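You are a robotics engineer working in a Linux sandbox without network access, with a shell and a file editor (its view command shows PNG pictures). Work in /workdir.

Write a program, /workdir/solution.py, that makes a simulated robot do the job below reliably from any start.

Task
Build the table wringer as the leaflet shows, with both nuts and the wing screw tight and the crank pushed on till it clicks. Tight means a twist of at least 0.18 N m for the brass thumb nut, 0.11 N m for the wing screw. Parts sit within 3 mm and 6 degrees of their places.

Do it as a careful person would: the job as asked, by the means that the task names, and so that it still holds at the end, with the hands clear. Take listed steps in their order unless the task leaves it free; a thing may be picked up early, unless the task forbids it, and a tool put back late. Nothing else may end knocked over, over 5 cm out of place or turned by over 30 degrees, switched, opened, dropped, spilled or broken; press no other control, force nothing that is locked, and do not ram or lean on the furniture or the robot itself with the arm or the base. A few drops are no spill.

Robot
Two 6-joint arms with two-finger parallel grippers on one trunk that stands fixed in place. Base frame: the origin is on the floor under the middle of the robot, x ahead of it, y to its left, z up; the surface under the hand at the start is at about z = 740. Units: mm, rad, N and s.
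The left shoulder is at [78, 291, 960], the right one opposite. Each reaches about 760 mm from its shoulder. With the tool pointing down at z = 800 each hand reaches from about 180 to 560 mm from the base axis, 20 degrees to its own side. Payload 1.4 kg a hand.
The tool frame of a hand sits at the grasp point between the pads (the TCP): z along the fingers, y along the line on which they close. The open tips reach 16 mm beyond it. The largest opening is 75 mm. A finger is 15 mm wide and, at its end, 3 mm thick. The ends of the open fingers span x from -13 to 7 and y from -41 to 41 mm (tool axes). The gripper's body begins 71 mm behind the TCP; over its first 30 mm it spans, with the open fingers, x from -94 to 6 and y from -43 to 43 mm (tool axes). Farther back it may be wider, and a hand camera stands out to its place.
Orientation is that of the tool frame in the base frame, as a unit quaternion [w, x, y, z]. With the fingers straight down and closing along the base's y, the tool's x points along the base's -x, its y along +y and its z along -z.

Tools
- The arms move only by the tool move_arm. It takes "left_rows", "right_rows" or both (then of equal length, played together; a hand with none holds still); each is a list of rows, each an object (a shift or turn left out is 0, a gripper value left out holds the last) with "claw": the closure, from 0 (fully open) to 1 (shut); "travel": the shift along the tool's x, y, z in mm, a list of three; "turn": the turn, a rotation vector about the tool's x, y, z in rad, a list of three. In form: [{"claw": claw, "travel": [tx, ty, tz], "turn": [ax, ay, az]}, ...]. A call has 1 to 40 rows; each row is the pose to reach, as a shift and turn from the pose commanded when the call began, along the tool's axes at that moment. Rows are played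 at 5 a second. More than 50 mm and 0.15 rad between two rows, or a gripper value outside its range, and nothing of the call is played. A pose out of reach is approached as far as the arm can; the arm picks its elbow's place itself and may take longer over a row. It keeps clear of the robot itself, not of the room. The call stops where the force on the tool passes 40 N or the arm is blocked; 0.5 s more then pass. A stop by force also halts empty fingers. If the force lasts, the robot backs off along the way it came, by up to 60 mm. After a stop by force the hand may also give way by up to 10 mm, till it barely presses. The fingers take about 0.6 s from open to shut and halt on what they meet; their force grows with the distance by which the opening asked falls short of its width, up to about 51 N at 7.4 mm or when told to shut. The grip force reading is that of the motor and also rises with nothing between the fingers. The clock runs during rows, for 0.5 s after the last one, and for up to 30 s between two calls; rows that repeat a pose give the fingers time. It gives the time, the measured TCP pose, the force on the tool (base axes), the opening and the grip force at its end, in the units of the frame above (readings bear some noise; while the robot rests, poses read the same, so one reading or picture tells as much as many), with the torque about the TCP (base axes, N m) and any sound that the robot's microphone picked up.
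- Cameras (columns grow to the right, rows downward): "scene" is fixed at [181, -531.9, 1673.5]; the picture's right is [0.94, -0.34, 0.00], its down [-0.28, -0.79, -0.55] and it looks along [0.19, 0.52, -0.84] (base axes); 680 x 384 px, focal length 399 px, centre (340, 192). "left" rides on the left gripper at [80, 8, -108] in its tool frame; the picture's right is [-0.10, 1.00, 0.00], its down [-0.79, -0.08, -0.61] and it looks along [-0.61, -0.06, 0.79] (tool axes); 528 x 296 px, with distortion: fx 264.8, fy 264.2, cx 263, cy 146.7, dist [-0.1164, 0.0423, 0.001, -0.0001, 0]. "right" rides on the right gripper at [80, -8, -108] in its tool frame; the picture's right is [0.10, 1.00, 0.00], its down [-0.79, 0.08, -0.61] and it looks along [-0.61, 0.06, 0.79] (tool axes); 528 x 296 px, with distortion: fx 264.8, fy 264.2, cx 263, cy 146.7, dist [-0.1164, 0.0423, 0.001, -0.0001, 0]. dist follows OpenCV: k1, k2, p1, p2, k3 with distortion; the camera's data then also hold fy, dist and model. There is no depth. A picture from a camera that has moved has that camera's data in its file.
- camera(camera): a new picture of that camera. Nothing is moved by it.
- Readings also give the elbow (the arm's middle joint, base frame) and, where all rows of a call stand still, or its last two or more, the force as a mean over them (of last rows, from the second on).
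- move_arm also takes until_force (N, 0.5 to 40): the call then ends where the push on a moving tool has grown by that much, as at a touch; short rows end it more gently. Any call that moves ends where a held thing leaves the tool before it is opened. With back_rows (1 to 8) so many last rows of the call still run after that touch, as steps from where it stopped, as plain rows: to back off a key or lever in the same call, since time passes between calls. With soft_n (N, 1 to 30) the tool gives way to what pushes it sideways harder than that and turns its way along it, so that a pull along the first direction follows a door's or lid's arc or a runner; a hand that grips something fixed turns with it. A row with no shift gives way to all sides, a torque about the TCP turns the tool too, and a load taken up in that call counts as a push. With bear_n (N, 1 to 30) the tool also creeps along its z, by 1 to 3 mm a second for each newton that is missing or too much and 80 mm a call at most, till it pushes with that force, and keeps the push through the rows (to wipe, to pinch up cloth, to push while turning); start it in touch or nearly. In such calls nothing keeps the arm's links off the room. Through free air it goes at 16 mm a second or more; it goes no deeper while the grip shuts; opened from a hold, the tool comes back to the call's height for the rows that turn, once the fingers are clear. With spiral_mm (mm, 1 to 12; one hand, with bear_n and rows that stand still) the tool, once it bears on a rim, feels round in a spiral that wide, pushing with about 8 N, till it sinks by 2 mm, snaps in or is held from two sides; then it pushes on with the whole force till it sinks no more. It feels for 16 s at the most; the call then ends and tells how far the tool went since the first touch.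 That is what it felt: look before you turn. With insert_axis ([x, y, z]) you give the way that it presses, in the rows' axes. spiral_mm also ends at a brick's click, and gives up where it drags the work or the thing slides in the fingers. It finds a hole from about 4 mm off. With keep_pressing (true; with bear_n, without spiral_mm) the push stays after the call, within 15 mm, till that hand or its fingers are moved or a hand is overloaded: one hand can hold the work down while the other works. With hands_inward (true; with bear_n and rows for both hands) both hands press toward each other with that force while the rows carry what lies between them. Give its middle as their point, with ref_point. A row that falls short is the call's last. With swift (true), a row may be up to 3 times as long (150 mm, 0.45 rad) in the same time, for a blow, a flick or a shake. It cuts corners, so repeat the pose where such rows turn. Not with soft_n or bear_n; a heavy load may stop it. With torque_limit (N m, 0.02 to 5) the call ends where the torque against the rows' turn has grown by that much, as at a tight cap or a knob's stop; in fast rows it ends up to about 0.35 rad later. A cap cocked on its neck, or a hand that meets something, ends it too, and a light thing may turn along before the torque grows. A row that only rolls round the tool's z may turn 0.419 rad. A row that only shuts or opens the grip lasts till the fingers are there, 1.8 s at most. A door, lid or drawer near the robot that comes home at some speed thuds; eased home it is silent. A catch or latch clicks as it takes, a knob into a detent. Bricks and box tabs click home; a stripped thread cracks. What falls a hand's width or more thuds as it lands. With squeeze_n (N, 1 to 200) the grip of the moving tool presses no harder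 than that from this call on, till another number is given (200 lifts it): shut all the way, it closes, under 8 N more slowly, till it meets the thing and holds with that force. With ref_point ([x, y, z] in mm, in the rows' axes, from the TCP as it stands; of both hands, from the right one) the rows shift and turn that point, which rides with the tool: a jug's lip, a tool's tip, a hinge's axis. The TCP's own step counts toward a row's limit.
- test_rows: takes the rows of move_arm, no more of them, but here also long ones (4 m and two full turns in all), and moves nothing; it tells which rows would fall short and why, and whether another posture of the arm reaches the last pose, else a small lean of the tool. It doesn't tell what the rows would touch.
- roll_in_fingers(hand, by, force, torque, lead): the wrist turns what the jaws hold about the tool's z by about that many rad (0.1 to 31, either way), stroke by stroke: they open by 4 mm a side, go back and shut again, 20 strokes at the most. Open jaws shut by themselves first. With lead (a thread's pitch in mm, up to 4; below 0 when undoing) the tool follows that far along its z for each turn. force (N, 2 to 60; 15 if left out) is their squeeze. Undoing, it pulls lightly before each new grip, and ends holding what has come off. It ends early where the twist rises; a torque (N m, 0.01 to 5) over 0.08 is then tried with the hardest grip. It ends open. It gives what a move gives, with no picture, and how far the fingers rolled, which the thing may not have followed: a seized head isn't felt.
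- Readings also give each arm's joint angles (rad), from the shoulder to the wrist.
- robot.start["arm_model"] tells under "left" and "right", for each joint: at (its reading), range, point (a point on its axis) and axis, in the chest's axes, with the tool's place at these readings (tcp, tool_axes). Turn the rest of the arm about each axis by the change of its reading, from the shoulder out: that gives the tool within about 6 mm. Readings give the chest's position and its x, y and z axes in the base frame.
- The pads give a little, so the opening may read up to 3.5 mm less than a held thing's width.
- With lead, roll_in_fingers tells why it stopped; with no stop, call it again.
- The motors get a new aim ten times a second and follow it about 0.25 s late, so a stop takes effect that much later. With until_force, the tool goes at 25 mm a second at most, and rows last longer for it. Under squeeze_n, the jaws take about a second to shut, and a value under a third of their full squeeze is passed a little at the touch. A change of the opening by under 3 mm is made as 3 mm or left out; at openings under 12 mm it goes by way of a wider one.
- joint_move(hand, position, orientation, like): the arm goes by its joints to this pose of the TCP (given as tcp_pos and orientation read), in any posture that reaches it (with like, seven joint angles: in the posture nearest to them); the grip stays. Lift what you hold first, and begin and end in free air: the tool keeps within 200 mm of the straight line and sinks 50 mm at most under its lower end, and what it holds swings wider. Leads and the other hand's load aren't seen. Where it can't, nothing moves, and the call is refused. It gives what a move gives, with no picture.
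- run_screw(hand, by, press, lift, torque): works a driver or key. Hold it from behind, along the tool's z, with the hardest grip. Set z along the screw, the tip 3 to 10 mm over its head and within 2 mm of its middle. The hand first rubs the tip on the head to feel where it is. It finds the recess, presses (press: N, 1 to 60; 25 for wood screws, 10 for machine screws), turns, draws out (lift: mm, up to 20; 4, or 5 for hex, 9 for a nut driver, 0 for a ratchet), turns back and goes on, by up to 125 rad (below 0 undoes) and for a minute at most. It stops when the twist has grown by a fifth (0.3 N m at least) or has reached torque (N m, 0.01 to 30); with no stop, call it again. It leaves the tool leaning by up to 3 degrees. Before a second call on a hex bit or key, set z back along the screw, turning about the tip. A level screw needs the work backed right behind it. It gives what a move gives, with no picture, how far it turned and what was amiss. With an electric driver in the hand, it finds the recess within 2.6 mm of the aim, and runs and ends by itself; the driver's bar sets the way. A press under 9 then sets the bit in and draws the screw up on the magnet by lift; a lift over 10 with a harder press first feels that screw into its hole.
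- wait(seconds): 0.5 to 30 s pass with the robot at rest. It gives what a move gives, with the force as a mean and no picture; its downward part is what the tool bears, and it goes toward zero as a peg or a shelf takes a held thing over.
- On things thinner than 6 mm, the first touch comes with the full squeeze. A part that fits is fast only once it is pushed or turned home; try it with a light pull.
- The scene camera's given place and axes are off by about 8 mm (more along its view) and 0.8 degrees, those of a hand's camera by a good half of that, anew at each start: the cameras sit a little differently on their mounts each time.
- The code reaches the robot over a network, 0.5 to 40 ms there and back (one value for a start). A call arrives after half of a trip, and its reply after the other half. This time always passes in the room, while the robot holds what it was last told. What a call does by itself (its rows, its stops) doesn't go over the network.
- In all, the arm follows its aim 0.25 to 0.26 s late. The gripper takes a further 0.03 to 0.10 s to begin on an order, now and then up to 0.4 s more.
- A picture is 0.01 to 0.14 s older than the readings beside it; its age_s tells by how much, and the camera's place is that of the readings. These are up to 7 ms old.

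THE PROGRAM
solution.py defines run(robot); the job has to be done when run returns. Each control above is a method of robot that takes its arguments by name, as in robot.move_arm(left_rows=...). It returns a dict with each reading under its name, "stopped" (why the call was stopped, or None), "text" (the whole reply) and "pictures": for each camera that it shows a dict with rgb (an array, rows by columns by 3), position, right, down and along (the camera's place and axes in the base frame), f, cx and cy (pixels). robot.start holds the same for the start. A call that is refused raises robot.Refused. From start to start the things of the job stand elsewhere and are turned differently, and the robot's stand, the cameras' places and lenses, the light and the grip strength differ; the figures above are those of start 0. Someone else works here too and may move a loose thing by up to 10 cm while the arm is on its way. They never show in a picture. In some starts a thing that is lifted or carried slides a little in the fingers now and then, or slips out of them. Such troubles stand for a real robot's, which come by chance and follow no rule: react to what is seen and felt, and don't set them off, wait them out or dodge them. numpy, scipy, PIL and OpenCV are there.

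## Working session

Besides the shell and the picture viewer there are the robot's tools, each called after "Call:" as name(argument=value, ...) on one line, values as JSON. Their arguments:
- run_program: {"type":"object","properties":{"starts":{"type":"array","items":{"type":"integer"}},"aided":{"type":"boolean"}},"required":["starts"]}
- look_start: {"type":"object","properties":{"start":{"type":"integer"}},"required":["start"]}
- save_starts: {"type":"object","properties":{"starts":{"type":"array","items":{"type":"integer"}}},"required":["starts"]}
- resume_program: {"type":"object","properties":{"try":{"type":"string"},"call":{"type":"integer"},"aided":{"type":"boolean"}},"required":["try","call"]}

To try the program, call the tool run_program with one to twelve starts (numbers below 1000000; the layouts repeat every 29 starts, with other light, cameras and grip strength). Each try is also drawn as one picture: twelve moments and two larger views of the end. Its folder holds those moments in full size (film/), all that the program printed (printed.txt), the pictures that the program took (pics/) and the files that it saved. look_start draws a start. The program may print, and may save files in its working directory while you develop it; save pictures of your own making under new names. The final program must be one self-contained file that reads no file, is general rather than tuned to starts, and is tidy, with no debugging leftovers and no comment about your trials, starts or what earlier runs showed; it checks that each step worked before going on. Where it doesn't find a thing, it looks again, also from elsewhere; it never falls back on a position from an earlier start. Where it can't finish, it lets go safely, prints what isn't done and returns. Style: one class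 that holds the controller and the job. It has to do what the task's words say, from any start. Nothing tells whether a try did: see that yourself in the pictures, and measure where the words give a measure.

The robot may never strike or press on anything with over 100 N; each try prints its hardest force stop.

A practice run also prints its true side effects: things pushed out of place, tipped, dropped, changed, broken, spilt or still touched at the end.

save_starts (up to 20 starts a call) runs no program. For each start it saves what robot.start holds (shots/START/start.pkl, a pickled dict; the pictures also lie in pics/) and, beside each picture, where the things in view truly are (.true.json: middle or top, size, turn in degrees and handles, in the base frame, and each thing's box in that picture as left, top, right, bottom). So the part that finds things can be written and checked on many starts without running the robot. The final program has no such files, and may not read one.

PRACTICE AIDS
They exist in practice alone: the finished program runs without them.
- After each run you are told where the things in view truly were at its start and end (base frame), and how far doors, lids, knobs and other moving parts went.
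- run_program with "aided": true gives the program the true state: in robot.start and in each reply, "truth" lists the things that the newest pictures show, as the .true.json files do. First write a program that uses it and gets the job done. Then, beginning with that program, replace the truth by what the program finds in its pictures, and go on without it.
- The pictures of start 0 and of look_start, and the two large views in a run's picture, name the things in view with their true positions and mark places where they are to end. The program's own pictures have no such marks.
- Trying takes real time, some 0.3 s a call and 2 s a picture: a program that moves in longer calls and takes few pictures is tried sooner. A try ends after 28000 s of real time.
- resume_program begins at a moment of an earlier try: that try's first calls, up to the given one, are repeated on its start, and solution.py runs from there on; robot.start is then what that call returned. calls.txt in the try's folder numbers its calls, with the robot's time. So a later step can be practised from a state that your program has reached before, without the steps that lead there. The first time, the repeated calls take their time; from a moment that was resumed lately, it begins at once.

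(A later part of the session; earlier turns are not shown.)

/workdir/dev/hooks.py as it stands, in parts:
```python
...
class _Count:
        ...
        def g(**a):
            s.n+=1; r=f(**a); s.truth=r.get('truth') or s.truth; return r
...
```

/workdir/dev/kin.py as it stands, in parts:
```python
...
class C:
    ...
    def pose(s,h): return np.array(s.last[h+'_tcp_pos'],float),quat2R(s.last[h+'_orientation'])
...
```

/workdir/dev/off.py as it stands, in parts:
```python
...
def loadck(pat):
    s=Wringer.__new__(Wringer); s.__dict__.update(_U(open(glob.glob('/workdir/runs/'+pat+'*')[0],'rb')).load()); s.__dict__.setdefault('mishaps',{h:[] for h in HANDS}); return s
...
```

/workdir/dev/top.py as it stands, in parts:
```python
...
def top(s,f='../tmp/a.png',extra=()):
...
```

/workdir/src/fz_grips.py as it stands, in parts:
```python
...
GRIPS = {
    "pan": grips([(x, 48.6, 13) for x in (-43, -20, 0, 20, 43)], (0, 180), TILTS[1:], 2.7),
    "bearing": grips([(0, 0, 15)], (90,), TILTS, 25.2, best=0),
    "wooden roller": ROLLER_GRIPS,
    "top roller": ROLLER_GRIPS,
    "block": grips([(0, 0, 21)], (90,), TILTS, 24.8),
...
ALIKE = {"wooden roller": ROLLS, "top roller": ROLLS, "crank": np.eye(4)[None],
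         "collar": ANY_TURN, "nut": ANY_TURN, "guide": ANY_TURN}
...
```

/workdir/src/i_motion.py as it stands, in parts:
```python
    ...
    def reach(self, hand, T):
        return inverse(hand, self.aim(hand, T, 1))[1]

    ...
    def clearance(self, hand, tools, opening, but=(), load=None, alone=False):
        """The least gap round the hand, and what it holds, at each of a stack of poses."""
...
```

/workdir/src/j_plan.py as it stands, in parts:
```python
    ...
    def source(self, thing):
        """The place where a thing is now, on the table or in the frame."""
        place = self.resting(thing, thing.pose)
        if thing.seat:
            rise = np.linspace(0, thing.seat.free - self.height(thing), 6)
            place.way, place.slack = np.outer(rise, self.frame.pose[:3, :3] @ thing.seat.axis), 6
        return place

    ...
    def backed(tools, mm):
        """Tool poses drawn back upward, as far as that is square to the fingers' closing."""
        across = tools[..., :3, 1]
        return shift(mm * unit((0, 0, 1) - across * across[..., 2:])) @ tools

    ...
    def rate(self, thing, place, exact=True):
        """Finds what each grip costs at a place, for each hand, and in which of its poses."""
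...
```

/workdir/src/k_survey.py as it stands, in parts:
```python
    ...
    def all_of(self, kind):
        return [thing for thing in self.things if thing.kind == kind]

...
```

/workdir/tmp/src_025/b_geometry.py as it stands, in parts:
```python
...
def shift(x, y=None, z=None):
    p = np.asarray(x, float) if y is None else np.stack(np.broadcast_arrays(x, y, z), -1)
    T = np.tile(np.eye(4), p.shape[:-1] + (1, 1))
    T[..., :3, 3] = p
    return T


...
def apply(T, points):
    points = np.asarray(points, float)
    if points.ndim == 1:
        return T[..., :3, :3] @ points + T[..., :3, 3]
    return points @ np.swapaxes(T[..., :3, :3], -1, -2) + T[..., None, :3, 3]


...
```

View /workdir/tmp/a.png

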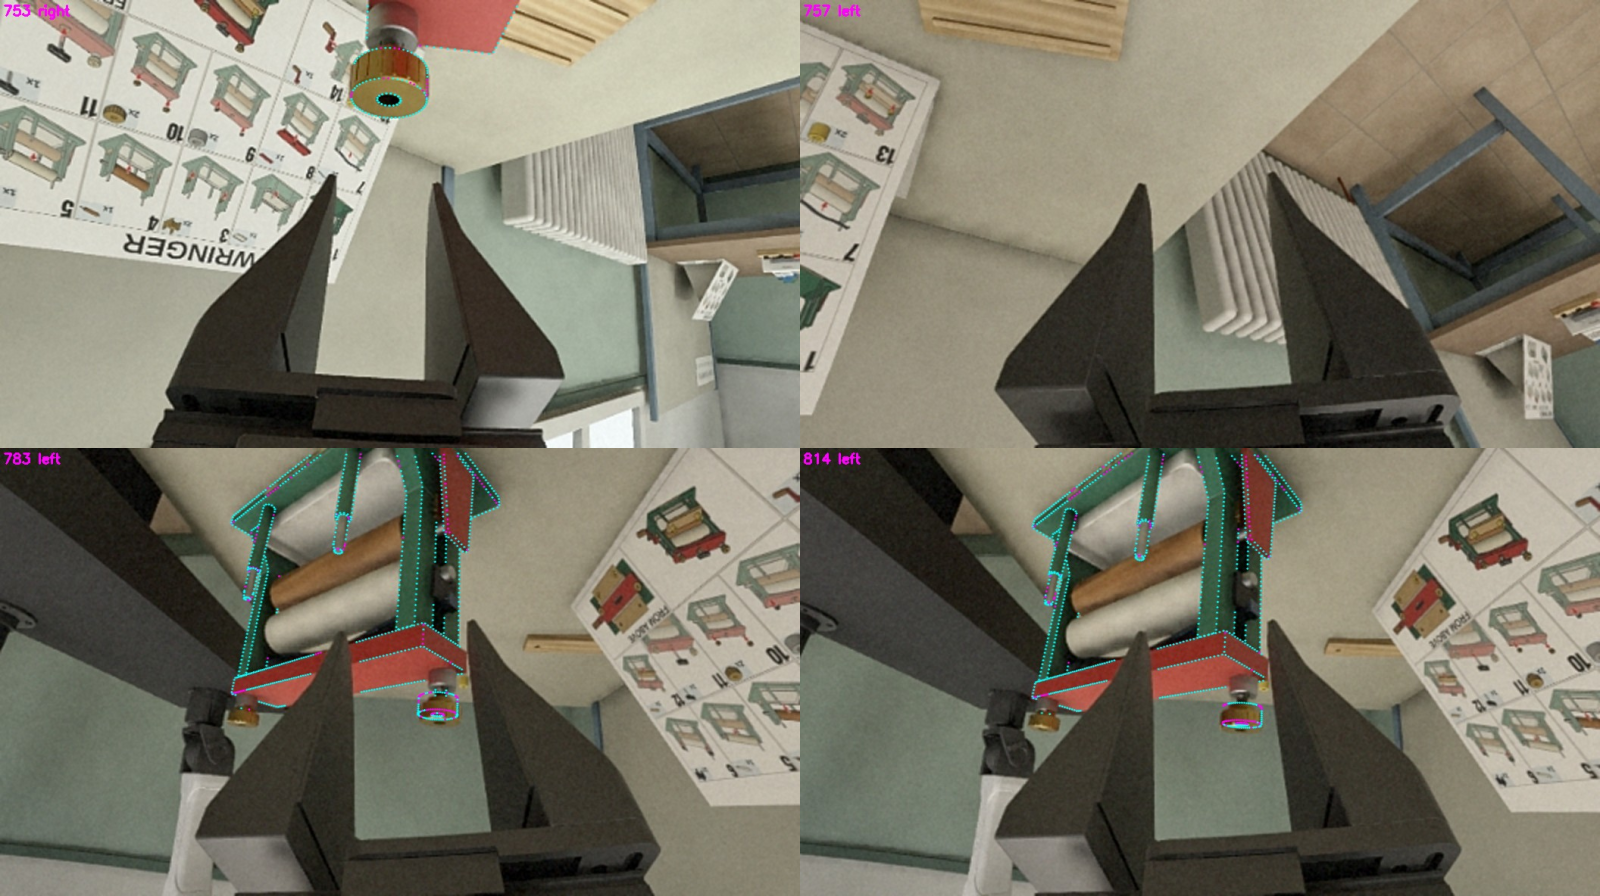

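```bash
cd /workdir && grep -h "out of reach" runs/03[5-8]*/log.txt | sed -e 's/  */ /g' | cut -c1-260 | awk '{$1="";$2="";print}' | sed -e 's/> move_arm |//' -e 's/approached as far as the arm can//' -e 's/(1 is at the shoulder)//g' | sort | uniq -c | sort -rn | head -40; echo; for r in 88 96; do grep -B7 -A12 "left the tool" runs/038_start$r/log.txt | grep -v -e "meas .* frame" | sed -e 's/  */ /g' | cut -c1-190; done | head -120
```

```text
      5   SETBACK the place of the collar is out of reach
      2    right hand out of reach, : row 2 (row 2: the arm would meet the robot's body; short by 3.0 mm and 0.0 rad) stops so far: 1, the hardest at 40 N
      2    right hand out of reach, : row 1 (row 1: the arm would meet the robot's body; short by 3.0 mm and 0.0 rad) stops so far: 1, the hardest at 40 N
      2    right hand out of reach, : row 1 (row 1: the arm can't take that pose from this posture; short by 0.0 mm and 0.052 rad) head pan, tilt: [0.068, 1.026]
      1   place of the {thing.kind} is out of reach")
      1   place of the collar is out of reach
      1    right hand out of reach, : row 9 (row 9: the arm is stretched; short by 4.0 mm and 0.0 rad)
      1    right hand out of reach, : row 9 (row 9: joint 4 at its end ; short by 3.0 mm and 0.07 rad) head pan, tilt: [0.068, 1.026]
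      1    right hand out of reach, : row 5 (row 5: joint 4 at its end ; short by 8.0 mm and 0.0 rad)
      1    right hand out of reach, : row 4 (row 4: the arm would meet the robot's body; short by 7.0 mm and 0.0 rad) stops so far: 1, the hardest at 40 N
      1    right hand out of reach, : row 4 (row 4: the arm would meet the robot's body; short by 11.0 mm and 0.0 rad) stops so far: 1, the hardest at 40 N
      1    right hand out of reach, : row 3 (row 3: the arm would meet the robot's body; short by 5.0 mm and 0.0 rad) stops so far: 1, the hardest at 40 N
      1    right hand out of reach, : row 26 (row 26: the arm would meet the robot's body; short by 25.0 mm and 0.035 rad) stops so far: 1, the hardest at 40 N
      1    right hand out of reach, : row 2 (row 2: the arm would meet the robot's body; short by 5.0 mm and 0.0 rad) stops so far: 1, the hardest at 40 N
      1    right hand out of reach, : row 2 (row 2: the arm would meet the robot's body; short by 4.0 mm and 0.0 rad) stops so far: 1, the hardest at 40 N
      1    right hand out of reach, : row 15 (row 15: joint 4 at its end ; short by 2.0 mm and 0.105 rad)
      1    right hand out of reach, : row 1 (row 1: the arm would meet the robot's body; short by 9.0 mm and 0.0 rad) stops so far: 1, the hardest at 40 N
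      1    right hand out of reach, : row 1 (row 1: the arm would meet the robot's body; short by 5.0 mm and 0.0 rad) stops so far: 1, the hardest at 40 N
      1    right hand out of reach, : row 1 (row 1: the arm is stretched; short by 3.0 mm and 0.0 rad)
      1    right hand out of reach, : row 1 (row 1: the arm can't take that pose from this posture; short by 0.0 mm and 0.052 rad)
      1    right hand out of reach, : row 1 (row 1: joint 4 at its end ; short by 0.0 mm and 0.052 rad) head pan, tilt: [0.068, 1.026]
      1    left hand out of reach, : row 8 (row 8: joint 4 at its end ; short by 12.0 mm and 0.0 rad)
      1    left hand out of reach, : row 29 (row 29: joint 4 at its end ; short by 3.0 mm and 0.105 rad)
      1    left hand out of reach, : row 21 (row 21: joint 4 at its end ; short by 4.0 mm and 0.105 rad)
      1    left hand out of reach, : row 2 (row 2: joint 4 at its end ; short by 9.0 mm and 0.0 rad)
      1    left hand out of reach, : row 2 (row 2: joint 4 at its end ; short by 8.0 mm and 0.0 rad)
      1    left hand out of reach, : row 2 (row 2: joint 4 at its end ; short by 2.0 mm and 0.122 rad)
      1    left hand out of reach, : row 14 (row 14: joint 4 at its end ; short by 3.0 mm and 0.052 rad)
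      1    left hand out of reach, : row 1 (row 1: the arm can't take that pose from this posture; short by 0.0 mm and 0.087 rad) head pan, tilt: [0.068, 1.026]
      1    left hand out of reach, : row 1 (row 1: the arm can't take that pose from this posture; short by 0.0 mm and 0.052 rad)
      1    left hand out of reach, : row 1 (row 1: joint 4 at its end ; short by 3.0 mm and 0.07 rad)
      1    left hand out of reach, : row 1 (row 1: joint 4 at its end ; short by 2.0 mm and 0.14 rad)

54 99s load 54 spring share 1.00 n 47 w 11.6 [-0.1 0.1 -0.6] [-0.2 0.5 -0.2]
57 110s load 57 spring share 1.00 n 47 w 11.6 [-0. 0. -0.] [-0.2 0.2 -0.1]
62 116s meas 62 spring share 0.99 n 99 sur 1 [1.4 1.2 1. ] [-0.2 -0. 0. ]
62 116s PLAN beam left cost 2.6 tilt -10 lean 0 at [19.7 0. 10. ] [227.2 -44.2 740. ] -> [550. 450. 740.] cpu 0.1
67 130s meas 67 beam share 0.98 n 201 sur 2 [ 0.1 -2.4 -0.3] [ 0. -0.1 0.1]
69 133s appr calls 1 miss [-0.4 -0.2 -0.3] F [-1.2, 0.3, 3.6]
70 134s shut 53.7 [1.9, -10.1, 3.3]
71 136s > move_arm | stopped in row 6 (left hand): the held thing left the tool; the commanded pose is now the measured one
71 136s RECOVER
74 140s meas 74 beam share 0.97 n 281 sur 1 [-0. -0. -0.6] [-0.1 0. 0. ]
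74 140s walks 73 (3.5, [(-1, -20), (1, -45)], ['beam'], array([353., 9.]), -146)
74 140s PLAN pan left cost 4.3 tilt 0 lean 0 at [43. 48.6 13. ] [281.7 377.7 740. ] -> [353.4 8.9 752. ] cpu 0.2
74 140s PLAN wooden roller left cost 2.9 tilt 0 lean 0 at [-40. 0. -5.] [444.7 264.8 770. ] -> [353.4 8.9 818. ] cpu 1.4
74 140s PLAN top roller left cost 2.3 tilt 10 lean 0 at [-0.9 0. -4.9] [521.6 293.2 770. ] -> [353.4 8.9 862. ] cpu 0.9
74 140s PLAN beam left cost 2.0 tilt 0 lean 0 at [ 0. 0. 10.] [232.3 -55. 740. ] -> [490. 480. 740.] cpu 0.1
78 159s meas 78 beam share 0.99 n 203 sur 1 [-0.8 -0.4 -0.2] [-0. 0.1 -0.1]
80 162s appr calls 1 miss [-0.6 0.6 1.2] F [0.3, 0.7, 2.5]
81 163s shut 54.1 [-2.9, 5.9, 1.9]
83 165s load 83 beam share 0.95 n 138 w 54.1 [-0.3 0. 0.5] [ 0. 0.1 -0. ]
84 168s > move_arm | stopped in row 4 (left hand): the held thing left the tool; the commanded pose is now the measured one
84 168s RECOVER
88 176s meas 88 beam share 1.00 n 263 sur 5 [ 0. -0. -1.5] [-0.1 -0. -0. ]
88 176s walks 73 (3.6, [(-1, -20), (1, -45)], ['beam'], array([354., 9.]), -146)
88 176s PLAN pan left cost 4.3 tilt 0 lean 0 at [43. 48.6 13. ] [281.9 377.8 740. ] -> [353.7 9. 752. ] cpu 0.2
88 176s PLAN wooden roller left cost 3.0 tilt 0 lean 0 at [-40. 0. -5.] [444.7 264.8 770. ] -> [353.7 9. 818. ] cpu 1.4
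88 176s PLAN top roller left cost 2.4 tilt 10 lean 0 at [-0.9 0. -4.9] [521.6 293.2 770. ] -> [353.7 9. 862. ] cpu 0.9
88 176s PLAN beam right cost 2.0 tilt 10 lean 0 at [ 0.3 0. 10. ] [267.9 -45.4 740. ] -> [ 490. -330. 740.] cpu 0.1
93 204s meas 93 beam share 0.21 n 191 sur 3 BAD [-2.7 4.1 0.7] [ 0.1 0. -0. ]
93 204s meas 93 beam share 0.99 n 193 sur 1 [ 0. -2.6 -1. ] [0. 0. 0.1]
97 208s appr calls 3 miss [-1.1 -0.4 -0.2] F [-4.0, -3.1, 2.4]
98 210s shut 54.1 [-4.7, -3.0, 3.7]
--
468 802s CK block cpu 131
468 802s INSTALL spring [ 0. 0. 142.]
468 802s PLAN spring left cost 2.5 tilt 10 lean 0 at [ 0.5 0. 16. ] [306.9 509.7 740. ] -> [280. 180. 740.] cpu 0.1
468 802s PLAN spring right cost 2.5 tilt 20 lean 0 at [ 1. 0. 16.2] [280. 180. 740.] -> [348.7 8.5 882. ] cpu 0.1
472 812s meas 472 spring share 1.00 n 98 sur 0 [-0.3 -0.4 0.3] [-0.1 0. 0.1]
474 815s appr calls 1 miss [ 0.5 -0.3 0.7] F [0.3, -0.3, 2.5]
475 816s shut 11.6 [-0.2, -0.2, 2.7]
476 818s > move_arm | stopped in row 5 (left hand): the held thing left the tool; the commanded pose is now the measured one
476 818s SETBACK the spring slipped from the fingers
476 818s RECOVER
479 822s meas 479 spring share 0.87 n 217 sur 0 [-0.1 0. 0.1] [-0. 0. 0.]
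479 822s INSTALL spring [ 0. 0. 142.]
479 822s PLAN spring left cost 2.5 tilt 10 lean 0 at [ 0.5 0. 16. ] [306. 509.1 740. ] -> [280. 180. 740.] cpu 0.1
479 822s PLAN spring right cost 2.5 tilt 20 lean 0 at [ 1. 0. 16.2] [280. 180. 740.] -> [348.7 8.5 882. ] cpu 0.1
482 827s meas 482 spring share 1.00 n 98 sur 1 [-0.9 -1.1 0.4] [-0.1 0. -0. ]
485 830s appr calls 2 miss [0.2 0.1 0.5] F [0.2, 0.5, 2.9]
486 832s shut 11.6 [-1.0, -0.4, 2.7]
488 834s load 488 spring share 1.00 n 47 w 11.6 [-0. -0. -0.2] [ 0. 0.6 -0.1]
490 838s load 490 spring share 1.00 n 47 w 11.6 [-0.1 0. -0.6] [ 0. 0.8 -0.1]
495 844s meas 495 spring share 0.94 n 98 sur 1 [-1. 2. -0.4] [ 0.1 0. -0.1]
56 134s load 56 spring share 1.00 n 72 w 11.6 [ 0.2 0.1 -0.4] [-0. 1.8 0.3]
58 137s load 58 spring share 1.00 n 73 w 11.6 [ 0.2 0.1 -0.4] [-0.1 1.5 0.3]
63 143s meas 63 spring share 0.99 n 176 sur 0 [ 0.9 -0.4 0.1] [ 0. -0. 0.1]
63 143s PLAN beam right cost 3.4 tilt 45 lean 0 at [ 1.4 0. 10.6] [251. 308.6 740. ] -> [ 400. -330. 740.] cpu 0.1
68 156s meas 68 beam share 0.99 n 164 sur 15 [0.9 9.2 4.2] [ 0.3 -0.7 -0.6]
70 159s appr calls 1 miss [ 0.1 -0.3 1.1] F [-0.7, -6.2, 2.9]
71 160s shut 54.0 [3.1, 8.8, 3.1]
72 162s > move_arm | stopped in row 8 (right hand): the held thing left the tool; the commanded pose is now the measured one
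72 162s RECOVER
75 174s meas 75 beam share 1.00 n 345 sur 5 [-0. -0. -1.9] [-0. 0. -0.]
75 174s walks 270 (7.9, [(1, 15), (1, -50), (-1, -40), (-1, -40), (1, -25)], ['beam', 'collar'], array([403., 236.]), 33)
75 174s PLAN pan left cost 2.3 tilt 20 lean 0 at [ 0. 48.6 13. ] [348.8 590. 740. ] -> [402.9 236. 760. ] cpu 0.1
75 174s PLAN pan left cost 2.5 tilt 30 lean 0 at [ 0. 48.6 13. ] [348.8 590. 740. ] -> [435.9 204.3 760. ] cpu 0.2
75 174s PLAN wooden roller left cost 2.6 tilt 30 lean 0 at [-2.5 0. -4.3] [486.8 604.9 770. ] -> [435.9 204.3 818. ] cpu 0.8
75 174s PLAN pan left cost 2.5 tilt 30 lean 0 at [ 0. 48.6 13. ] [348.8 590. 740. ] -> [435.4 227.3 760. ] cpu 0.2
75 174s PLAN wooden roller left cost 2.6 tilt 30 lean 0 at [-2.5 0. -4.3] [486.8 604.9 770. ] -> [435.4 227.3 818. ] cpu 0.8
75 174s PLAN pan left cost 2.3 tilt 20 lean 0 at [ 0. 48.6 13. ] [348.8 590. 740. ] -> [433.1 241. 760. ] cpu 0.2
75 174s walks 544 (8.6, [(1, 15), (1, -45), (-1, -45), (-1, -50), (1, -20)], ['beam', 'board', 'collar'], array([362., 216.]), 28)
75 174s PLAN pan left cost 2.3 tilt 20 lean 0 at [ 0. 48.6 13. ] [348.8 590. 740. ] -> [361.9 216.3 760. ] cpu 0.2
--
672 1157s CK spring cpu 480
672 1157s INSTALL beam [ 0. 0. 173.]
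672 1157s PLAN beam right cost 3.1 tilt 45 lean 0 at [ 1.4 0. 10.6] [ 400.4 -329.9 740. ] -> [334.8 200.3 913. ] cpu 0.1
676 1165s meas 676 beam share 0.99 n 162 sur 1 [ 0.7 1.2 -0.1] [-0. 0. 0.2]
680 1170s > move_arm | stops so far: 1, the hardest at 46 N stopped in row 2 (right hand): the force on the tool passed its limit at 46 N (the readings are from after the stop); the commande
680 1170s appr calls 3 miss [-4.4 -2.2 0.3] F [-6.1, -2.5, 13.2]
681 1171s shut 54.0 [-3.5, -1.1, 9.3]
682 1174s > move_arm | stops so far: 1, the hardest at 46 N stopped in row 9 (right hand): the held thing left the tool; the commanded pose is now the measured one
682 1174s SETBACK the beam slipped from the fingers
682 1174s RECOVER
685 1178s meas 685 beam share 0.98 n 235 sur 1 [ 0. 0. -0.3] [ 0. -0.1 -0. ]
685 1178s INSTALL beam [ 0. 0. 173.]
685 1178s PLAN beam right cost 3.1 tilt 45 lean 0 at [ 1.4 0. 10.6] [ 400.7 -329. 740. ] -> [334.8 200.3 913. ] cpu 0.1
688 1183s meas 688 beam share 0.99 n 161 sur 2 [-0.6 -1.5 0.7] [-0.1 -0.1 -0.2]
690 1186s appr calls 1 miss [-1.3 -0.3 0.4] F [-3.4, 1.0, 9.0]
691 1187s shut 54.0 [1.4, -0.4, 4.4]
693 1189s load 693 beam share 0.91 n 164 w 54.0 [-0.9 0. -0.8] [-0.1 0. -0.6]
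695 1194s load 695 beam share 0.91 n 166 w 54.0 [-1. 0.1 -0.8] [-0.2 0. -0.5]
```

```bash
cd /workdir && cat src/m_walk.py; grep -e CK -e SWING -e walks runs/038_start96/log.txt | head -30 | cut -c1-170
```

```text
    # -- bringing the frame within reach --------------------------------------------------------

    def suits(self, pose):
        """Whether the pan and the rollers, from where they lie, can be brought to a frame at a pose."""
        kept, gaps = (self.things, self.frame), self.gaps_round_frame(pose, WORK_ZONE)
        staying = [thing for thing, gap in zip(self.things, gaps) if gap > 0 and thing is not self.frame]
        self.frame = thing_at("frame", pose)
        self.things = [self.frame] + staying
        try:
            for (spot,), thing in product((STEPS[0], STEPS[2], STEPS[3]), staying):
                if thing.kind == spot.kind and not (self.movable(thing) and self.pick_cost(thing) > POOR):
                    legs = self.plan(thing, self.seating(spot), direct=not self.movable(thing))
                    if max(leg.cost for leg in legs) > POOR:
                        return False
            return True
        except Setback:
            return False
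        finally:
            self.things, self.frame = kept

    def stranded(self, pose):
        """The things that the frame would screen off at a pose; None if it can't be built there."""
        kept, screened = (self.things, self.frame), []
        self.frame = thing_at("frame", pose)
        self.things = [self.frame] + [thing for thing in self.things if thing.kind in FIXTURES]
        try:
            for spot in (spot for step in STEPS for spot in step):
                part = thing_at(spot.kind, pose @ spot.pose)
                self.things.append(part)
                costs = self.rate(part, self.seating(spot)).rated
                if (costs.min() > 5.5 or (spot.kind in THREADS and not self.turning(part, spot))
                        or (spot.kind == "crank" and not self.pushing(part, spot))):
                    return None
                if spot.kind == "board" and not any(
                        (costs + self.rate(part, place).rated).min() < 9.5 for place in self.perches(part)):
                    return None
                screened += [thing for thing in kept[0] if thing.kind == spot.kind
                             and norm((thing.pose - pose)[:2, 3]) < 330 and not self.handy(thing)]
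        finally:
            self.things, self.frame = kept
        return screened if all(map(self.movable, screened)) and self.suits(pose) else None

    @staticmethod
    def movable(thing):
        """Whether a thing may be set down elsewhere; a roller might roll away."""
        return thing.kind in GRIPS and "roller" not in thing.kind

    def gaps_round_frame(self, poses, zone):
        """How far each of the things lies outside a zone of the frame at each of some poses."""
        gaps = []
        for thing in self.things:
            points = apply(thing.pose, thing.model.points)
            points = points[points[:, 2] < TABLE + 60]
            if thing is self.frame or thing.lost or not len(points):
                gaps.append(np.full(poses.shape[:-2], FAR))
            else:
                points = points[np.unique((points[:, :2] / 15).round(), True, axis=0)[1]]
                gaps.append(outside(apply(inv(poses), points), zone).min(-1))
        return np.stack(gaps, -1)

    def least_gaps(self):
        """How near the frame may come to each thing."""
        return np.minimum(self.gaps_round_frame(self.frame.pose, FOOTPRINT) - 4, 16)

    @staticmethod
    def cheek_tools(poses, end, grips):
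        """Tool poses that hold one end of the frame, for each of its poses and each grip."""
        return (poses @ spin("z", (end < 0) * np.pi))[..., None, :, :] @ grips.poses

    def walks(self, stations):
        """Series of swings that end at one of some stations, the cheapest first."""
        fixed = np.array([not self.movable(thing) for thing in self.things])
        least, crowds = self.least_gaps(), self.gaps_round_frame(stations, WORK_ZONE) <= 0
        ends, angles = grid(SIGNS, np.r_[-50:0:5, 5:51:5] * DEG)
        motions = swinging(ends[:, None], angles[:, None], np.linspace(0, 1, 5))
        moves = [k for k in range(len(ends)) if self.swing_grip(ends[k], angles[k])]
        poses, paths = self.frame.pose[None], np.zeros((1, 0), int)
        touched, found = np.zeros((1, len(fixed)), bool), []
        while len(poses) and paths.shape[1] + 3 < min([walk.cost for walk in found] + [12]):
            node, move = grid(range(len(poses)), range(len(ends)) if paths.size else moves)
            new = poses[node] @ motions[move, -1]
            misses = apart(new, stations)
            ahead = np.float32((~touched * 1.0) @ (crowds * (1 + 50 * fixed)).T + touched.sum(1)[:, None])
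            best, miss = np.argsort((misses / 100 + ahead[node]).min(1)), misses.min(1)
            cells = np.c_[new[:, :2, 3] / (8 + 12 * (miss[:, None] > 100)), yaw_of(new) / 0.08]
            best = best[np.sort(np.unique(cells[best].round(), True, axis=0)[1])][:600]
            sweeps = poses[node[best], None] @ motions[move[best]]
            hit = self.gaps_round_frame(sweeps[:, 1:], FOOTPRINT).min(1) < least
            brink = apply_planes(self.table, apply(sweeps, CHEEKS))
            good = ~hit[:, fixed].any(1) & (brink < np.maximum(brink[:, :1] + 3, -25)).all((1, 2))
            tools = [self.cheek_tools(sweeps[good, ::2], ends[move[best[good]], None], grips)
                     for grips in CHEEK_GRIPS]
            tools = shift(0, 0, HEAVE) @ np.concatenate(tools, 2)
            good[good] = np.max([inverse(hand, tools)[1].min(1) for hand in HANDS], (0, 2)) > 0.2
            best = best[good]
            poses, paths = new[best], np.c_[paths[node[best]], move[best]]
            touched = touched[node[best]] | hit[good]
            there = np.flatnonzero(miss[best] < 40)
            for k, hit in zip(there, self.gaps_round_frame(poses[there], WORK_ZONE) <= 0):
                if not hit[fixed].any():
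                    found.append(Record(
                        swings=list(zip(ends[paths[k]], angles[paths[k]])), pose=poses[k],
                        in_way=[self.things[i] for i in np.flatnonzero(touched[k] | hit)],
                        cost=paths.shape[1] + (touched[k] | hit).sum() + miss[best[k]] / 15))
        return sorted(found, key=lambda walk: walk.cost)

    def swing_grip(self, end, angle):
        """The hand, the grip and its width that suit a swing best; None if there is none."""
        poses, choices = self.frame.pose @ swinging(end, angle, np.linspace(0, 1, 5)), []
        for hand, grips in product(HANDS, CHEEK_GRIPS):
            tools = self.cheek_tools(poses, end, grips)
            ends = self.backed(tools[[0, -1]], 60)
            margin = self.reach(hand, np.r_[shift(0, 0, HEAVE) @ tools, ends]).min(0)
            for k in np.flatnonzero(margin > 0.1):
                opening = min(grips.width + 24, OPEN)
                way = np.array([self.backed(tools[0, k], mm) for mm in (0, 20, 40, 60)])
                gap = min(self.clearance(hand, way, opening, alone=True).min(),
                          self.clearance(hand, tools[:, k], opening, [self.frame], alone=True).min())
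                if gap > 4:
                    choices.append((min(margin[k], 0.35) - abs(grips.tilts[k]) / 250 + min(gap, 10) / 50,
                                    hand, inv(poses[0]) @ tools[0, k], grips.width))
        return max(choices, key=lambda choice: choice[0])[1:] if choices else None

    def heave(self, hand, poses, end, grip):
        """Carries one end of the frame along a way, making up for what the arm gives under it."""
        tools = shift(0, 0, HEAVE) @ poses @ grip

        def lag(k):
            miss = (tools[k] - self.tool(hand))[:3, 3]
            tipping = 0.6 * (HEAVE - miss[2]) * end * poses[k, :3, 0]
            return (miss - tipping) * (1, 1, 0)

        if self.move(hand, tools[0], 6, hold=1):
            lead = lag(0)
            if self.move(hand, shift(lead) @ tools, 12):
                self.move(hand, shift(lead + np.clip(lag(-1), -12, 12)) @ tools[-1], 6)

    def swing(self, end, angle, hand, grip, width):
        """Lifts one end of the frame a little and swings it round the other."""
        opening = min(width + 24, OPEN)
        self.travel(hand, self.backed(self.frame.pose @ grip, 60), opening)
        self.settle(hand)
        if not self.anchor(self.look(hand)):
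            self.refind_frame()
            return
        tool = self.frame.pose @ grip
        self.move(hand, self.backed(tool, 16), 12, hold=0)
        self.approach(hand, tool, 2.5, 1)
        self.set_fingers(hand, 0)
        held = inv(self.tool(hand)) @ self.frame.pose
        if width - 4 < self.width(hand) < width + 6:
            self.heave(hand, self.frame.pose @ swinging(end, angle, np.linspace(0, 1, 9)), end, grip)
            rise = self.tool(hand)[2, 3] - tool[2, 3]
            self.play(hand, self.line(self.order[hand], [shift(0, 0, -rise - 6) @ self.order[hand]], 4))
        self.relax(hand)
        pose = self.tool(hand) @ held
        self.frame.pose = flat(*pose[:2, 3], yaw_of(pose))
        self.doubt(self.frame, 7, 0.06)
        self.set_fingers(hand, opening)
        self.settle(hand)
        self.move(hand, self.backed(self.truly(hand, self.order[hand]), np.array([[15], [60]])), [6, 14])
        if not self.anchor(self.look(hand)):
            self.refind_frame()

    def refind_frame(self):
        """Looks at the frame from elsewhere."""
        points = apply(self.frame.pose, self.frame.model.points[::10])
        for attempt in range(4):
            self.loosen(self.frame, 8 + 4 * attempt, 0.06)
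            if self.anchor(self.look_at(points)):
                return
        raise Setback("the frame is not where it should be")

    def parking(self, thing, walk):
        """A place where the frame will not come, and from which a thing can be fetched later."""
        sweep, pose = [], self.frame.pose
        for end, angle in walk.swings:
            sweep += list(pose @ swinging(end, angle, np.linspace(0, 1, 5)))
            pose = sweep[-1]
        zones = [(np.array(sweep + [pose]), FOOTPRINT), (pose[None], WORK_ZONE)]
        start, best = self.rate(thing, self.source(thing)), (POOR + 6, None)
        for room, spacing in ((22, 30), (12, 15)):
            poses, gap = self.free_spots(thing, zones, room, spacing)
            xy = apply(poses, thing.model.middle)[:, :2]
            spans = np.min([abs(norm(xy - shoulder(hand)[:2]) - 330) for hand in HANDS], 0)
            wish = spans + 0.25 * norm(xy - thing.pose[:2, 3]) - 3 * np.minimum(gap, 40)
            for k in np.argsort(wish)[:30]:
                place, kept = self.resting(thing, poses[k]), self.frame.pose
                self.frame.pose = pose
                later = self.rate(thing, place).rated.min()
                self.frame.pose = kept
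                cost = min((self.rate(thing, place).rated + start.rated).min(), 6) + later
                best = min(best, (cost, place), key=lambda b: b[0])
                if cost < 1.5:
                    break
            if best[0] < 5:
                break
        return best[1]

    def has_room(self, walk):
        """Whether all that is in the way of a walk can be put elsewhere."""
        kept = [thing.pose for thing in walk.in_way]
        try:
            for thing in walk.in_way:
                place = self.parking(thing, walk)
                if place is None:
                    return False
                thing.pose = place.pose
            return True
        finally:
            for thing, pose in zip(walk.in_way, kept):
                thing.pose = pose

    def next_walk(self):
        """The best walk for the frame, which may be none at all, with the things in its way."""
        def options():
            gaps = self.gaps_round_frame(self.frame.pose, WORK_ZONE)
            near = [thing for thing, gap in zip(self.things, gaps) if gap <= 0 and self.movable(thing)]
            yield Record(swings=[], pose=self.frame.pose, in_way=near)
            stations = STATIONS[apply_planes(self.table, apply(STATIONS, CHEEKS)).max(1) < -25]
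            for _ in range(6):
                walks = self.walks(stations) if len(stations) else []
                for _ in range(5):
                    if walks:
                        yield walks[0]
                        tried = walks[0].pose[None]
                        walks = [walk for walk in walks if apart(tried, walk.pose[None]) > 25]
                        stations = stations[apart(tried, stations)[0] > 50]

        for walk in options():
            screened = self.stranded(walk.pose)
            if screened is not None:
                things = list({id(thing): thing for thing in walk.in_way + screened}.values())
                walk.in_way = sorted(filter(self.handy, things), key=lambda thing: -thing.model.radius)
                if walk.swings:
                    sweep = self.frame.pose @ swinging(*walk.swings[0], np.linspace(0.25, 1, 4))
                    hit = self.gaps_round_frame(sweep, FOOTPRINT).min(0) < self.least_gaps()
                    things = [self.things[k] for k in np.flatnonzero(hit)]
                if all(any(thing is other for other in walk.in_way) for thing in things):
                    if self.has_room(walk):
                        return walk
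        raise Setback("no way is found to bring the frame within reach")

    def place_frame(self):
        """Walks the frame, like a cupboard, to where both arms can work on it."""
        for _ in range(16):
            walk = self.next_walk()
            for thing in walk.in_way:
                place = self.parking(thing, walk)
                if place is None:
                    raise Setback(f"there is no room for the {thing.kind}")
                self.set_down(thing, place, place.poses[self.bring(thing, place).last])
            if not walk.swings:
                return
            grip = self.swing_grip(*walk.swings[0])
            if grip:
                self.swing(*walk.swings[0], *grip)
        raise Setback("the frame does not come within reach")

44 54s CK survey cpu 58
48 93s walks 343 (8.9, [(1, 15), (1, -50), (-1, -30), (-1, -50), (1, -25)], ['beam', 'spring', 'collar'], array([402., 236.]), 33)
48 93s walks 909 (9.6, [(1, 15), (1, -45), (-1, -45), (-1, -50), (1, -20)], ['beam', 'spring', 'board', 'collar'], array([361., 216.]), 28)
48 93s walks 1039 (10.1, [(1, 50), (1, -25), (1, 50), (1, -35)], ['spring', 'board', 'board', 'block', 'block'], array([412.,  99.]), -147)
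75 174s walks 270 (7.9, [(1, 15), (1, -50), (-1, -40), (-1, -40), (1, -25)], ['beam', 'collar'], array([403., 236.]), 33)
75 174s walks 544 (8.6, [(1, 15), (1, -45), (-1, -45), (-1, -50), (1, -20)], ['beam', 'board', 'collar'], array([362., 216.]), 28)
75 174s walks 1454 (9.2, [(1, 50), (1, -25), (1, 50), (1, -35)], ['board', 'board', 'block', 'block'], array([412.,  99.]), -147)
159 353s walks 53 (5.4, [(1, 50), (-1, 15), (1, -20)], ['board'], array([441., 196.]), -142)
159 353s walks 48 (5.5, [(1, 50), (-1, 35), (1, -35)], ['board', 'collar'], array([374., 221.]), -137)
195 445s SWING 1 -20 left 53.2 [103.1  -0.  166.5] [-177.3    0.    31.3]
210 468s CK swing cpu 435
210 468s walks 10 (2.7, [(-1, -45), (-1, -50)], [], array([347., 194.]), 58)
210 468s SWING -1 -45 left 53.2 [-94.8   0.  165.4] [-171.7    0.    54.1]
223 497s CK swing cpu 442
223 497s walks 2 (1.8, [(-1, -50)], [], array([346., 200.]), 56)
223 497s SWING -1 -50 left 15 [-100.    20.1  166.5] [116.4 116.4 -20.5]
236 528s CK swing cpu 450
236 528s CK placed cpu 456
291 597s CK pan cpu 459
371 746s SETBACK the bearing does not go in
410 792s CK bearing cpu 463
460 855s CK bearing cpu 466
515 936s CK woodenroller cpu 471
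555 992s CK toproller cpu 475
601 1074s CK block cpu 478
634 1112s CK block cpu 479
672 1157s CK spring cpu 480
682 1174s SETBACK the beam slipped from the fingers
713 1212s CK beam cpu 484
745 1253s CK collar cpu 485
```

```bash
cd /workdir && cat src/j_plan.py; cat dev/top.py | head -30; tail -32 runs/038_start104/log.txt | cut -c1-150 | head -12
```

```text
    # -- choosing grips, and ways to bring a part from one place to another ---------------------

    @staticmethod
    def resting(thing, pose, cost=0.0):
        """A place from which a thing is lifted, or on which it is set down."""
        poses = pose @ ALIKE.get(thing.kind, HALF_TURNS)
        return Record(pose=pose, poses=poses, ends=poses, cost=cost, costs=np.zeros(len(poses)),
                      way=np.outer((0, 15, 35, 55), (0, 0, 1)), slack=10, allowed=True, finesse=0)

    def source(self, thing):
        """The place where a thing is now, on the table or in the frame."""
        place = self.resting(thing, thing.pose)
        if thing.seat:
            rise = np.linspace(0, thing.seat.free - self.height(thing), 6)
            place.way, place.slack = np.outer(rise, self.frame.pose[:3, :3] @ thing.seat.axis), 6
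        return place

    def seating(self, spot):
        """The place of a part in the frame."""
        pose, axis = self.frame.pose @ spot.pose, self.frame.pose[:3, :3] @ spot.axis
        swings = np.arange(0, 91, 10) * DEG
        turns = {"screw": ANY_TURN, "crank": spin("x", swings)}.get(
            spot.kind, ALIKE.get(spot.kind, HALF_TURNS))
        k, drop = grid(range(len(turns)), spot.drops)
        ends = pose @ turns[k]
        way = np.outer(np.linspace(0, spot.free, int(spot.free / 18) + 2), axis)
        allowed = abs(GRIPS["screw"].tilts) <= 50 if spot.kind == "screw" else True
        return Record(pose=pose, poses=shift(np.outer(drop, axis)) @ ends, ends=ends, cost=0.0,
                      costs=1.8 * swings[k] if spot.kind == "crank" else drop / 30, way=way, slack=6,
                      allowed=allowed, finesse=5)

    @staticmethod
    def backed(tools, mm):
        """Tool poses drawn back upward, as far as that is square to the fingers' closing."""
        across = tools[..., :3, 1]
        return shift(mm * unit((0, 0, 1) - across * across[..., 2:])) @ tools

    def shunned(self, hand, tools):
        """A cost for tool poses like those at which something has gone wrong before."""
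        cost = np.zeros(tools.shape[:-2])
        for tool in self.mishaps[hand]:
            miss = tools - tool
            cost += 3 * np.maximum(1 - norm(miss[..., :3, 3]) / 60 - norm(norm(miss[..., :3, :3])) / 1.2, 0)
        return cost

    def rate(self, thing, place, exact=True):
        """Finds what each grip costs at a place, for each hand, and in which of its poses."""
        grip, kept = GRIPS[thing.kind], (thing.pose, thing.hand)
        thing.pose, thing.hand = place.pose, None
        drop = norm(place.poses[:, :3, 3] - place.ends[:, :3, 3])[:, None]
        share = np.maximum(1 - drop / np.maximum(norm(place.way), 1e-6), 0)
        tools = (shift(share[..., None] * place.way) @ place.poses[:, None])[:, None] @ grip.poses[:, None]
        costs = []
        for hand in HANDS:
            ends = np.stack([tools[:, :, 0], tools[:, :, -1], self.backed(tools[:, :, 0], 35)])
            q, margin = inverse(hand, self.aim(hand, ends, 1))
            margin, bend = margin.min(0), q[..., 2].min(0) - FOREARM_BEND
            cost = np.where((margin > 0.01) & place.allowed, place.costs[:, None] + grip.costs / 2
                            + 2 * np.maximum(1 - margin / 0.2, 0) ** 2 + POOR * (margin < 0.04)
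                            + place.finesse * np.maximum(1 - bend / 0.95, 0) ** 1.5
                            + self.shunned(hand, tools[:, :, 0]), np.inf)
            if exact:
                self.add_clearance(hand, thing, tools, cost, grip.width + place.slack)
            else:
                low = apply(tools[:, :, 0], hand_balls(hand, round(grip.width))[::3, :3])[..., 2].min(-1)
                cost[low < TABLE + 2] = np.inf
            costs.append(cost)
        thing.pose, thing.hand = kept
        place.rated, place.best, place.exact = np.min(costs, 1), np.argmin(costs, 1), exact
        return place

    def add_clearance(self, hand, thing, tools, cost, opening):
        """Adds a cost for lack of room, wherever that may decide between the poses of a grip."""
        done = np.zeros(cost.shape, bool)
        while True:
            best = cost.argmin(0), np.arange(cost.shape[1])
            todo = ~done[best] & np.isfinite(cost[best])
            if not todo.any():
                return
            pick = best[0][todo], best[1][todo]
            paths = np.concatenate([tools[pick], *(self.backed(tools[pick][:, :1], mm)
                                                   for mm in (15, 35))], 1)
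            gap = self.clearance(hand, paths[:, 0], opening, [thing], alone=True)
            gap[self.clearance(hand, paths[:, 0], opening, alone=True) < 1] = -FAR
            clear = gap > -0.5
            if clear.any():
                rest = self.clearance(hand, paths[clear, 1:].reshape(-1, 4, 4), opening, [thing], alone=True)
                gap[clear] = np.minimum(gap[clear], rest.reshape(clear.sum(), -1).min(1))
            cost[pick] += np.where(gap > -0.5, 3 * np.maximum(1 - gap / 7, 0) ** 2 + POOR * (gap < 1.5), np.inf)
            done[pick] = True

    def pick_cost(self, thing):
        return self.rate(thing, self.source(thing)).rated.min()

    def rough_hold(self, thing):
        """The best of the rough holds on a thing, as a hand and a tool pose; None if there is none."""
        holds, best = TUGS.get(thing.kind), (np.inf, None)
        for hand in HANDS if holds else ():
            tools = thing.pose @ inv(LYING.get(thing.kind, np.eye(4))) @ holds.poses
            margin = self.reach(hand, np.stack([tools, self.backed(tools, 35)])).min(0)
            costs = np.where(margin > 0.01, holds.costs + 4 * np.maximum(1 - margin / 0.15, 0) ** 2, np.inf)
            order = np.argsort(costs)[:np.isfinite(costs).sum()]
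            for chunk in np.array_split(order, len(order) // 100 + 1):
                if len(chunk) and costs[chunk[0]] < best[0]:
                    gap = np.min([self.clearance(hand, self.backed(tools[chunk], mm), holds.width, alone=True)
                                  for mm in (0, 15, 35)], 0)
                    cost = costs[chunk] + np.where(gap > 1, 2 * np.maximum(1 - gap / 7, 0) ** 2, np.inf)
                    if cost.min() < best[0]:
                        best = cost.min(), (hand, tools[chunk[cost.argmin()]])
        return best[1]

    def handy(self, thing):
        """Whether a hand can get hold of a thing in some way."""
        return np.isfinite(self.pick_cost(thing)) or self.rough_hold(thing) is not None

    def tug_way(self, thing, hand, tool, lift):
        """The shift along the table that brings a roughly held thing to the best place."""
        length, heading = grid(np.arange(30, 241, 30), np.arange(24) * 15 * DEG)
        ways = np.c_[length * np.cos(heading), length * np.sin(heading), 0 * length]
        steps = shift(ways[:, None] * np.r_[1:7, 6][:, None] / 6 + np.outer(np.arange(7) < 6, (0, 0, lift)))
        points = apply(thing.pose, skin(thing.kind, 16))
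        room = self.gaps(apply(steps, points).reshape(-1, len(points), 3), [thing]).min(1).reshape(-1, 7)
        now = self.gaps(points[None], [thing]).min()
        good = (room.min(1) > min(now - 2, 15)) & (room[:, -1] > 15)
        good &= apply_planes(self.table, apply(steps[:, -1], points)).max(1) < -10
        good &= self.reach(hand, steps @ tool).min(1) > 0.01
        choices, kept = [], thing.pose
        spans = norm(apply(steps[:, -1] @ kept, thing.model.middle)[:, :2] - shoulder(hand)[:2])
        wish = np.maximum(abs(spans - 370) - 90, 0) / 25 + length / 150 - np.minimum(room[:, -1], 45) / 30
        for k in np.argsort(np.where(good, wish, np.inf))[:min(good.sum(), 25)]:
            if self.clearance(hand, steps[k] @ tool, TUGS[thing.kind].width, [thing], alone=True).min() > 1:
                thing.pose = steps[k, -1] @ kept
                choices.append((min(self.pick_cost(thing), 8) + wish[k], k))
        thing.pose = kept
        if not choices:
            raise Setback(f"there is no room to move the {thing.kind}")
        return ways[min(choices)[1]]

    def free_spots(self, thing, keep_clear=(), room=22, spacing=30):
        """Poses on the table where a thing has room, with the room that it has there."""
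        folds = FOLDS.get(thing.kind, 2)
        turns = np.arange(0, 2 * np.pi / folds - 0.01, spacing * DEG) if folds else [0]
        x, y, yaw = grid(np.arange(190, 640, spacing), np.arange(-600, 601, spacing), turns)
        lying = LYING.get(thing.kind, np.eye(4))
        poses = flat(x, y, yaw) @ shift(-apply(lying, thing.model.middle) * (1, 1, 0)) @ lying
        points = apply(lying, skin(thing.kind, 20)) * (1, 1, 0) + (0, 0, 8)
        points = apply(poses @ inv(lying), np.unique(points.round(), axis=0))
        gap = np.minimum(self.gaps(points, [thing]), 10 - apply_planes(self.table, points)).min(1)
        for frames, zone in keep_clear:
            for frame in frames:
                gap = np.minimum(gap, outside(apply(inv(frame), points), zone).min(1) - 5)
        return poses[gap > room], gap[gap > room]

    def perches(self, thing):
        """Places on top of the screw's holder, where a finger can get under a board's edge."""
        poses = self.all_of("holder")[0].pose @ spin("z", np.arange(4) * 90 * DEG) @ shift(0, 12, 37.5)
        gaps = self.gaps(apply(poses, thing.model.points[::8]), [thing] + self.all_of("holder"))
        return [self.resting(thing, pose, 0.5) for pose in poses[gaps.min(1) > 10]]

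    def stopovers(self, thing, room=22, spacing=30):
        """Places on which a thing may be set down to be gripped anew."""
        poses, gap = self.free_spots(thing, (), room, spacing)
        xy = apply(poses, thing.model.middle)[:, :2]
        spans = np.array([norm(xy - shoulder(hand)[:2]) for hand in HANDS])
        places, taken, toll = [], np.zeros(len(poses), bool), 0.5 if self.movable(thing) else POOR / 2
        for wish in (spans.max(0), abs(spans[0] - 330), spans.max(0), abs(spans[1] - 330)) * 3:
            if not taken.all():
                k = np.argmin(np.where(taken, np.inf, wish - 2 * np.minimum(gap, 45)))
                here = (norm(xy - xy[k]) < 1) & ~taken
                places += [self.resting(thing, pose, toll + max(22 - size, 0) / 4)
                           for pose, size in zip(poses[here], gap[here])]
                taken |= norm(xy - xy[k]) < 50
        return places + (self.perches(thing) if thing.kind == "board" else [])

    def chain(self, thing, places):
        """The cheapest way from the first of some places to the second: its cost and its legs."""
        while True:
            rated = np.array([place.rated.ravel() + place.cost for place in places])
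            legs = rated[:, None] + rated + 2
            costs, before = dijkstra(legs.min(-1), indices=0, return_predecessors=True)
            if before[1] < 0:
                return np.inf, []
            chain = [1]
            while chain[0]:
                chain.insert(0, before[chain[0]])
            if all(places[k].exact for k in chain):
                break
            for k in chain:
                if not places[k].exact:
                    self.rate(thing, places[k])
        found = []
        for a, b in zip(chain, chain[1:]):
            side, k = np.unravel_index(legs[a, b].argmin(), places[a].rated.shape)
            found.append(Record(hand=HANDS[side], grip=GRIPS[thing.kind].poses[k], cost=legs[a, b].min(),
                                start=places[a], first=places[a].best[side, k],
                                end=places[b], last=places[b].best[side, k]))
        return costs[1], found

    def plan(self, thing, goal, direct=False):
        """The legs (hand, grip, from, to) that bring a thing to a place at the least cost."""
        places = [self.rate(thing, self.source(thing)), self.rate(thing, goal)]
        if not np.isfinite(goal.rated).any():
            raise Setback(f"the place of the {thing.kind} is out of reach")
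        cost, legs = self.chain(thing, places)
        for enough, room, spacing in () if direct else ((4.6, 22, 30), (2 * POOR, 9, 15)):
            if cost > enough:
                places += [self.rate(thing, place, False) for place in self.stopovers(thing, room, spacing)]
                cost, legs = self.chain(thing, places)
        if not legs:
            raise Setback(f"no grips lead the {thing.kind} to its place")
        return legs

from off import *
def top(s,f='../tmp/a.png',extra=()):
    k=.75; im=np.full((int(800*k),int(1500*k),3),255,'u1')
    px=lambda p:np.stack([(750-p[...,1])*k,(900-p[...,0])*k],-1).round().astype('i4')
    for a,b,c in s.table:
        n=np.array([a,b]); p=-c*n; d=np.array([-b,a])*2000; cv2.line(im,tuple(px(p-d)),tuple(px(p+d)),(150,150,150))
    for h in HANDS:
        for r in (530,700): cv2.circle(im,tuple(px(shoulder(h))),int(r*k),(255,200,200))
    for t in list(s.things)+list(extra):
        for pc in t.model.pieces: cv2.polylines(im,[cv2.convexHull(px(apply(t.pose,pc.corners)))],True,(0,0,0))
        cv2.putText(im,t.kind,tuple(px(t.pose[:3,3])+(8,-8)),0,.4,(0,0,255))
    cv2.imwrite(f,im)
if __name__=='__main__': top(loadck(sys.argv[1]))
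44 55s PLAN top roller left cost 18.3 tilt 45 lean 0 at [-22.1   0.    2.1] [649.1 540.2 770. ] -> [352.4 192.3 862. ] cpu 0.6
44 55s PLAN pan left cost 2.9 tilt 30 lean 0 at [ 0.  48.6 13. ] [419.3 591.8 740. ] -> [349.1 150.  760. ] cpu 0.3
44 55s PLAN wooden roller left cost 3.8 tilt 30 lean 0 at [-2.5  0.  -4.3] [567.1 541.5 770. ] -> [349.1 150.  818. ] cpu 1.1
44 55s PLAN pan left cost 3.3 tilt 0 lean 0 at [-43.   48.6  13. ] [419.3 591.8 740. ] -> [347.5 115.5 752. ] cpu 0.2
44 55s PLAN wooden roller left cost 3.8 tilt 30 lean 0 at [-2.5  0.  -4.3] [567.1 541.5 770. ] -> [347.5 115.5 818. ] cpu 1.2
44 55s PLAN top roller left cost 29.7 tilt 45 lean 0 at [-2.1  0.   2.1] [649.1 540.2 770. ] -> [347.5 115.5 862. ] cpu 0.6
44 55s walks 665 (10.5, [(1, -15), (1, 45), (1, -50), (-1, -40), (-1, -40)], ['beam', 'spring', 'board', 'block', 'bearing'], array([352., 217.]), 55)
44 55s PLAN pan left cost 2.3 tilt 20 lean 0 at [ 0.  48.6 13. ] [419.3 591.8 740. ] -> [351.8 216.9 760. ] cpu 0.3
44 55s PLAN wooden roller left cost 4.9 tilt 0 lean 0 at [-20.   0.   0.] [567.1 541.5 770. ] -> [351.8 216.9 818. ] cpu 1.1
44 55s PLAN top roller left cost 18.3 tilt 45 lean 0 at [-22.1   0.    2.1] [649.1 540.2 770. ] -> [351.8 216.9 862. ] cpu 0.6
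44 55s PLAN pan left cost 2.3 tilt 20 lean 0 at [ 0.  48.6 13. ] [419.3 591.8 740. ] -> [376.4 200.  760. ] cpu 0.2
44 55s PLAN wooden roller left cost 4.9 tilt 0 lean 0 at [-20.   0.   0.] [567.1 541.5 770. ] -> [376.4 200.  818. ] cpu 1.0
```

```bash
cd /workdir/dev && export OMP_NUM_THREADS=1 && cat > ../tmp/t5.py <<'EOF'
from top import *
s=loadck('038_start104/ck*survey'); top(s)
th=s.all_of('top roller')[0]; g=GRIPS[th.kind]
def show():
    r=s.rate(th,s.source(th)).rated
    for k in np.argsort(r[0])[:8]:
        T=th.pose@ALIKE[th.kind][s.rate(th,s.source(th)).best[0,k]]@g.poses[k]
        print(round(r[0,k],1),g.tilts[k],apply(g.poses[k],[0,0,9]).round(),s.reach('left',np.array([T,s.backed(T,35),shift(0,0,55)@T])),s.clearance('left',T[None],54,[th],alone=True))
show(); s.things=[t for t in s.things if t.kind!='wooden roller']; print(); show()
EOF
PYTHONPATH=. python3 ../tmp/t5.py; grep "PLAN top roller" ../runs/038_start104/log.txt | awk '{print $8}' | sort -n | uniq -c | head -5;  grep "PLAN wooden roller" ../runs/038_start104/log.txt | awk '{print $8}' | sort -n | uniq -c | head -5
```

```text
     30 18.1
     20 18.3
      5 29.7
     45 3.8
     10 4.7
     40 4.9Traceback (most recent call last):
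  File "/workdir/dev/../tmp/t5.py", line 1, in <module>
    from top import *
  File "/workdir/dev/top.py", line 1, in <module>
    from off import *
  File "/workdir/dev/off.py", line 3, in <module>
    exec(''.join(open(f).read() for f in sorted(glob.glob('/workdir/src/[a-y]*.py'))))
    ~~~~^^^^^^^^^^^^^^^^^^^^^^^^^^^^^^^^^^^^^^^^^^^^^^^^^^^^^^^^^^^^^^^^^^^^^^^^^^^^^^
  File "<string>", line 13, in <module>
ModuleNotFoundError: No module named 'cv2'
```

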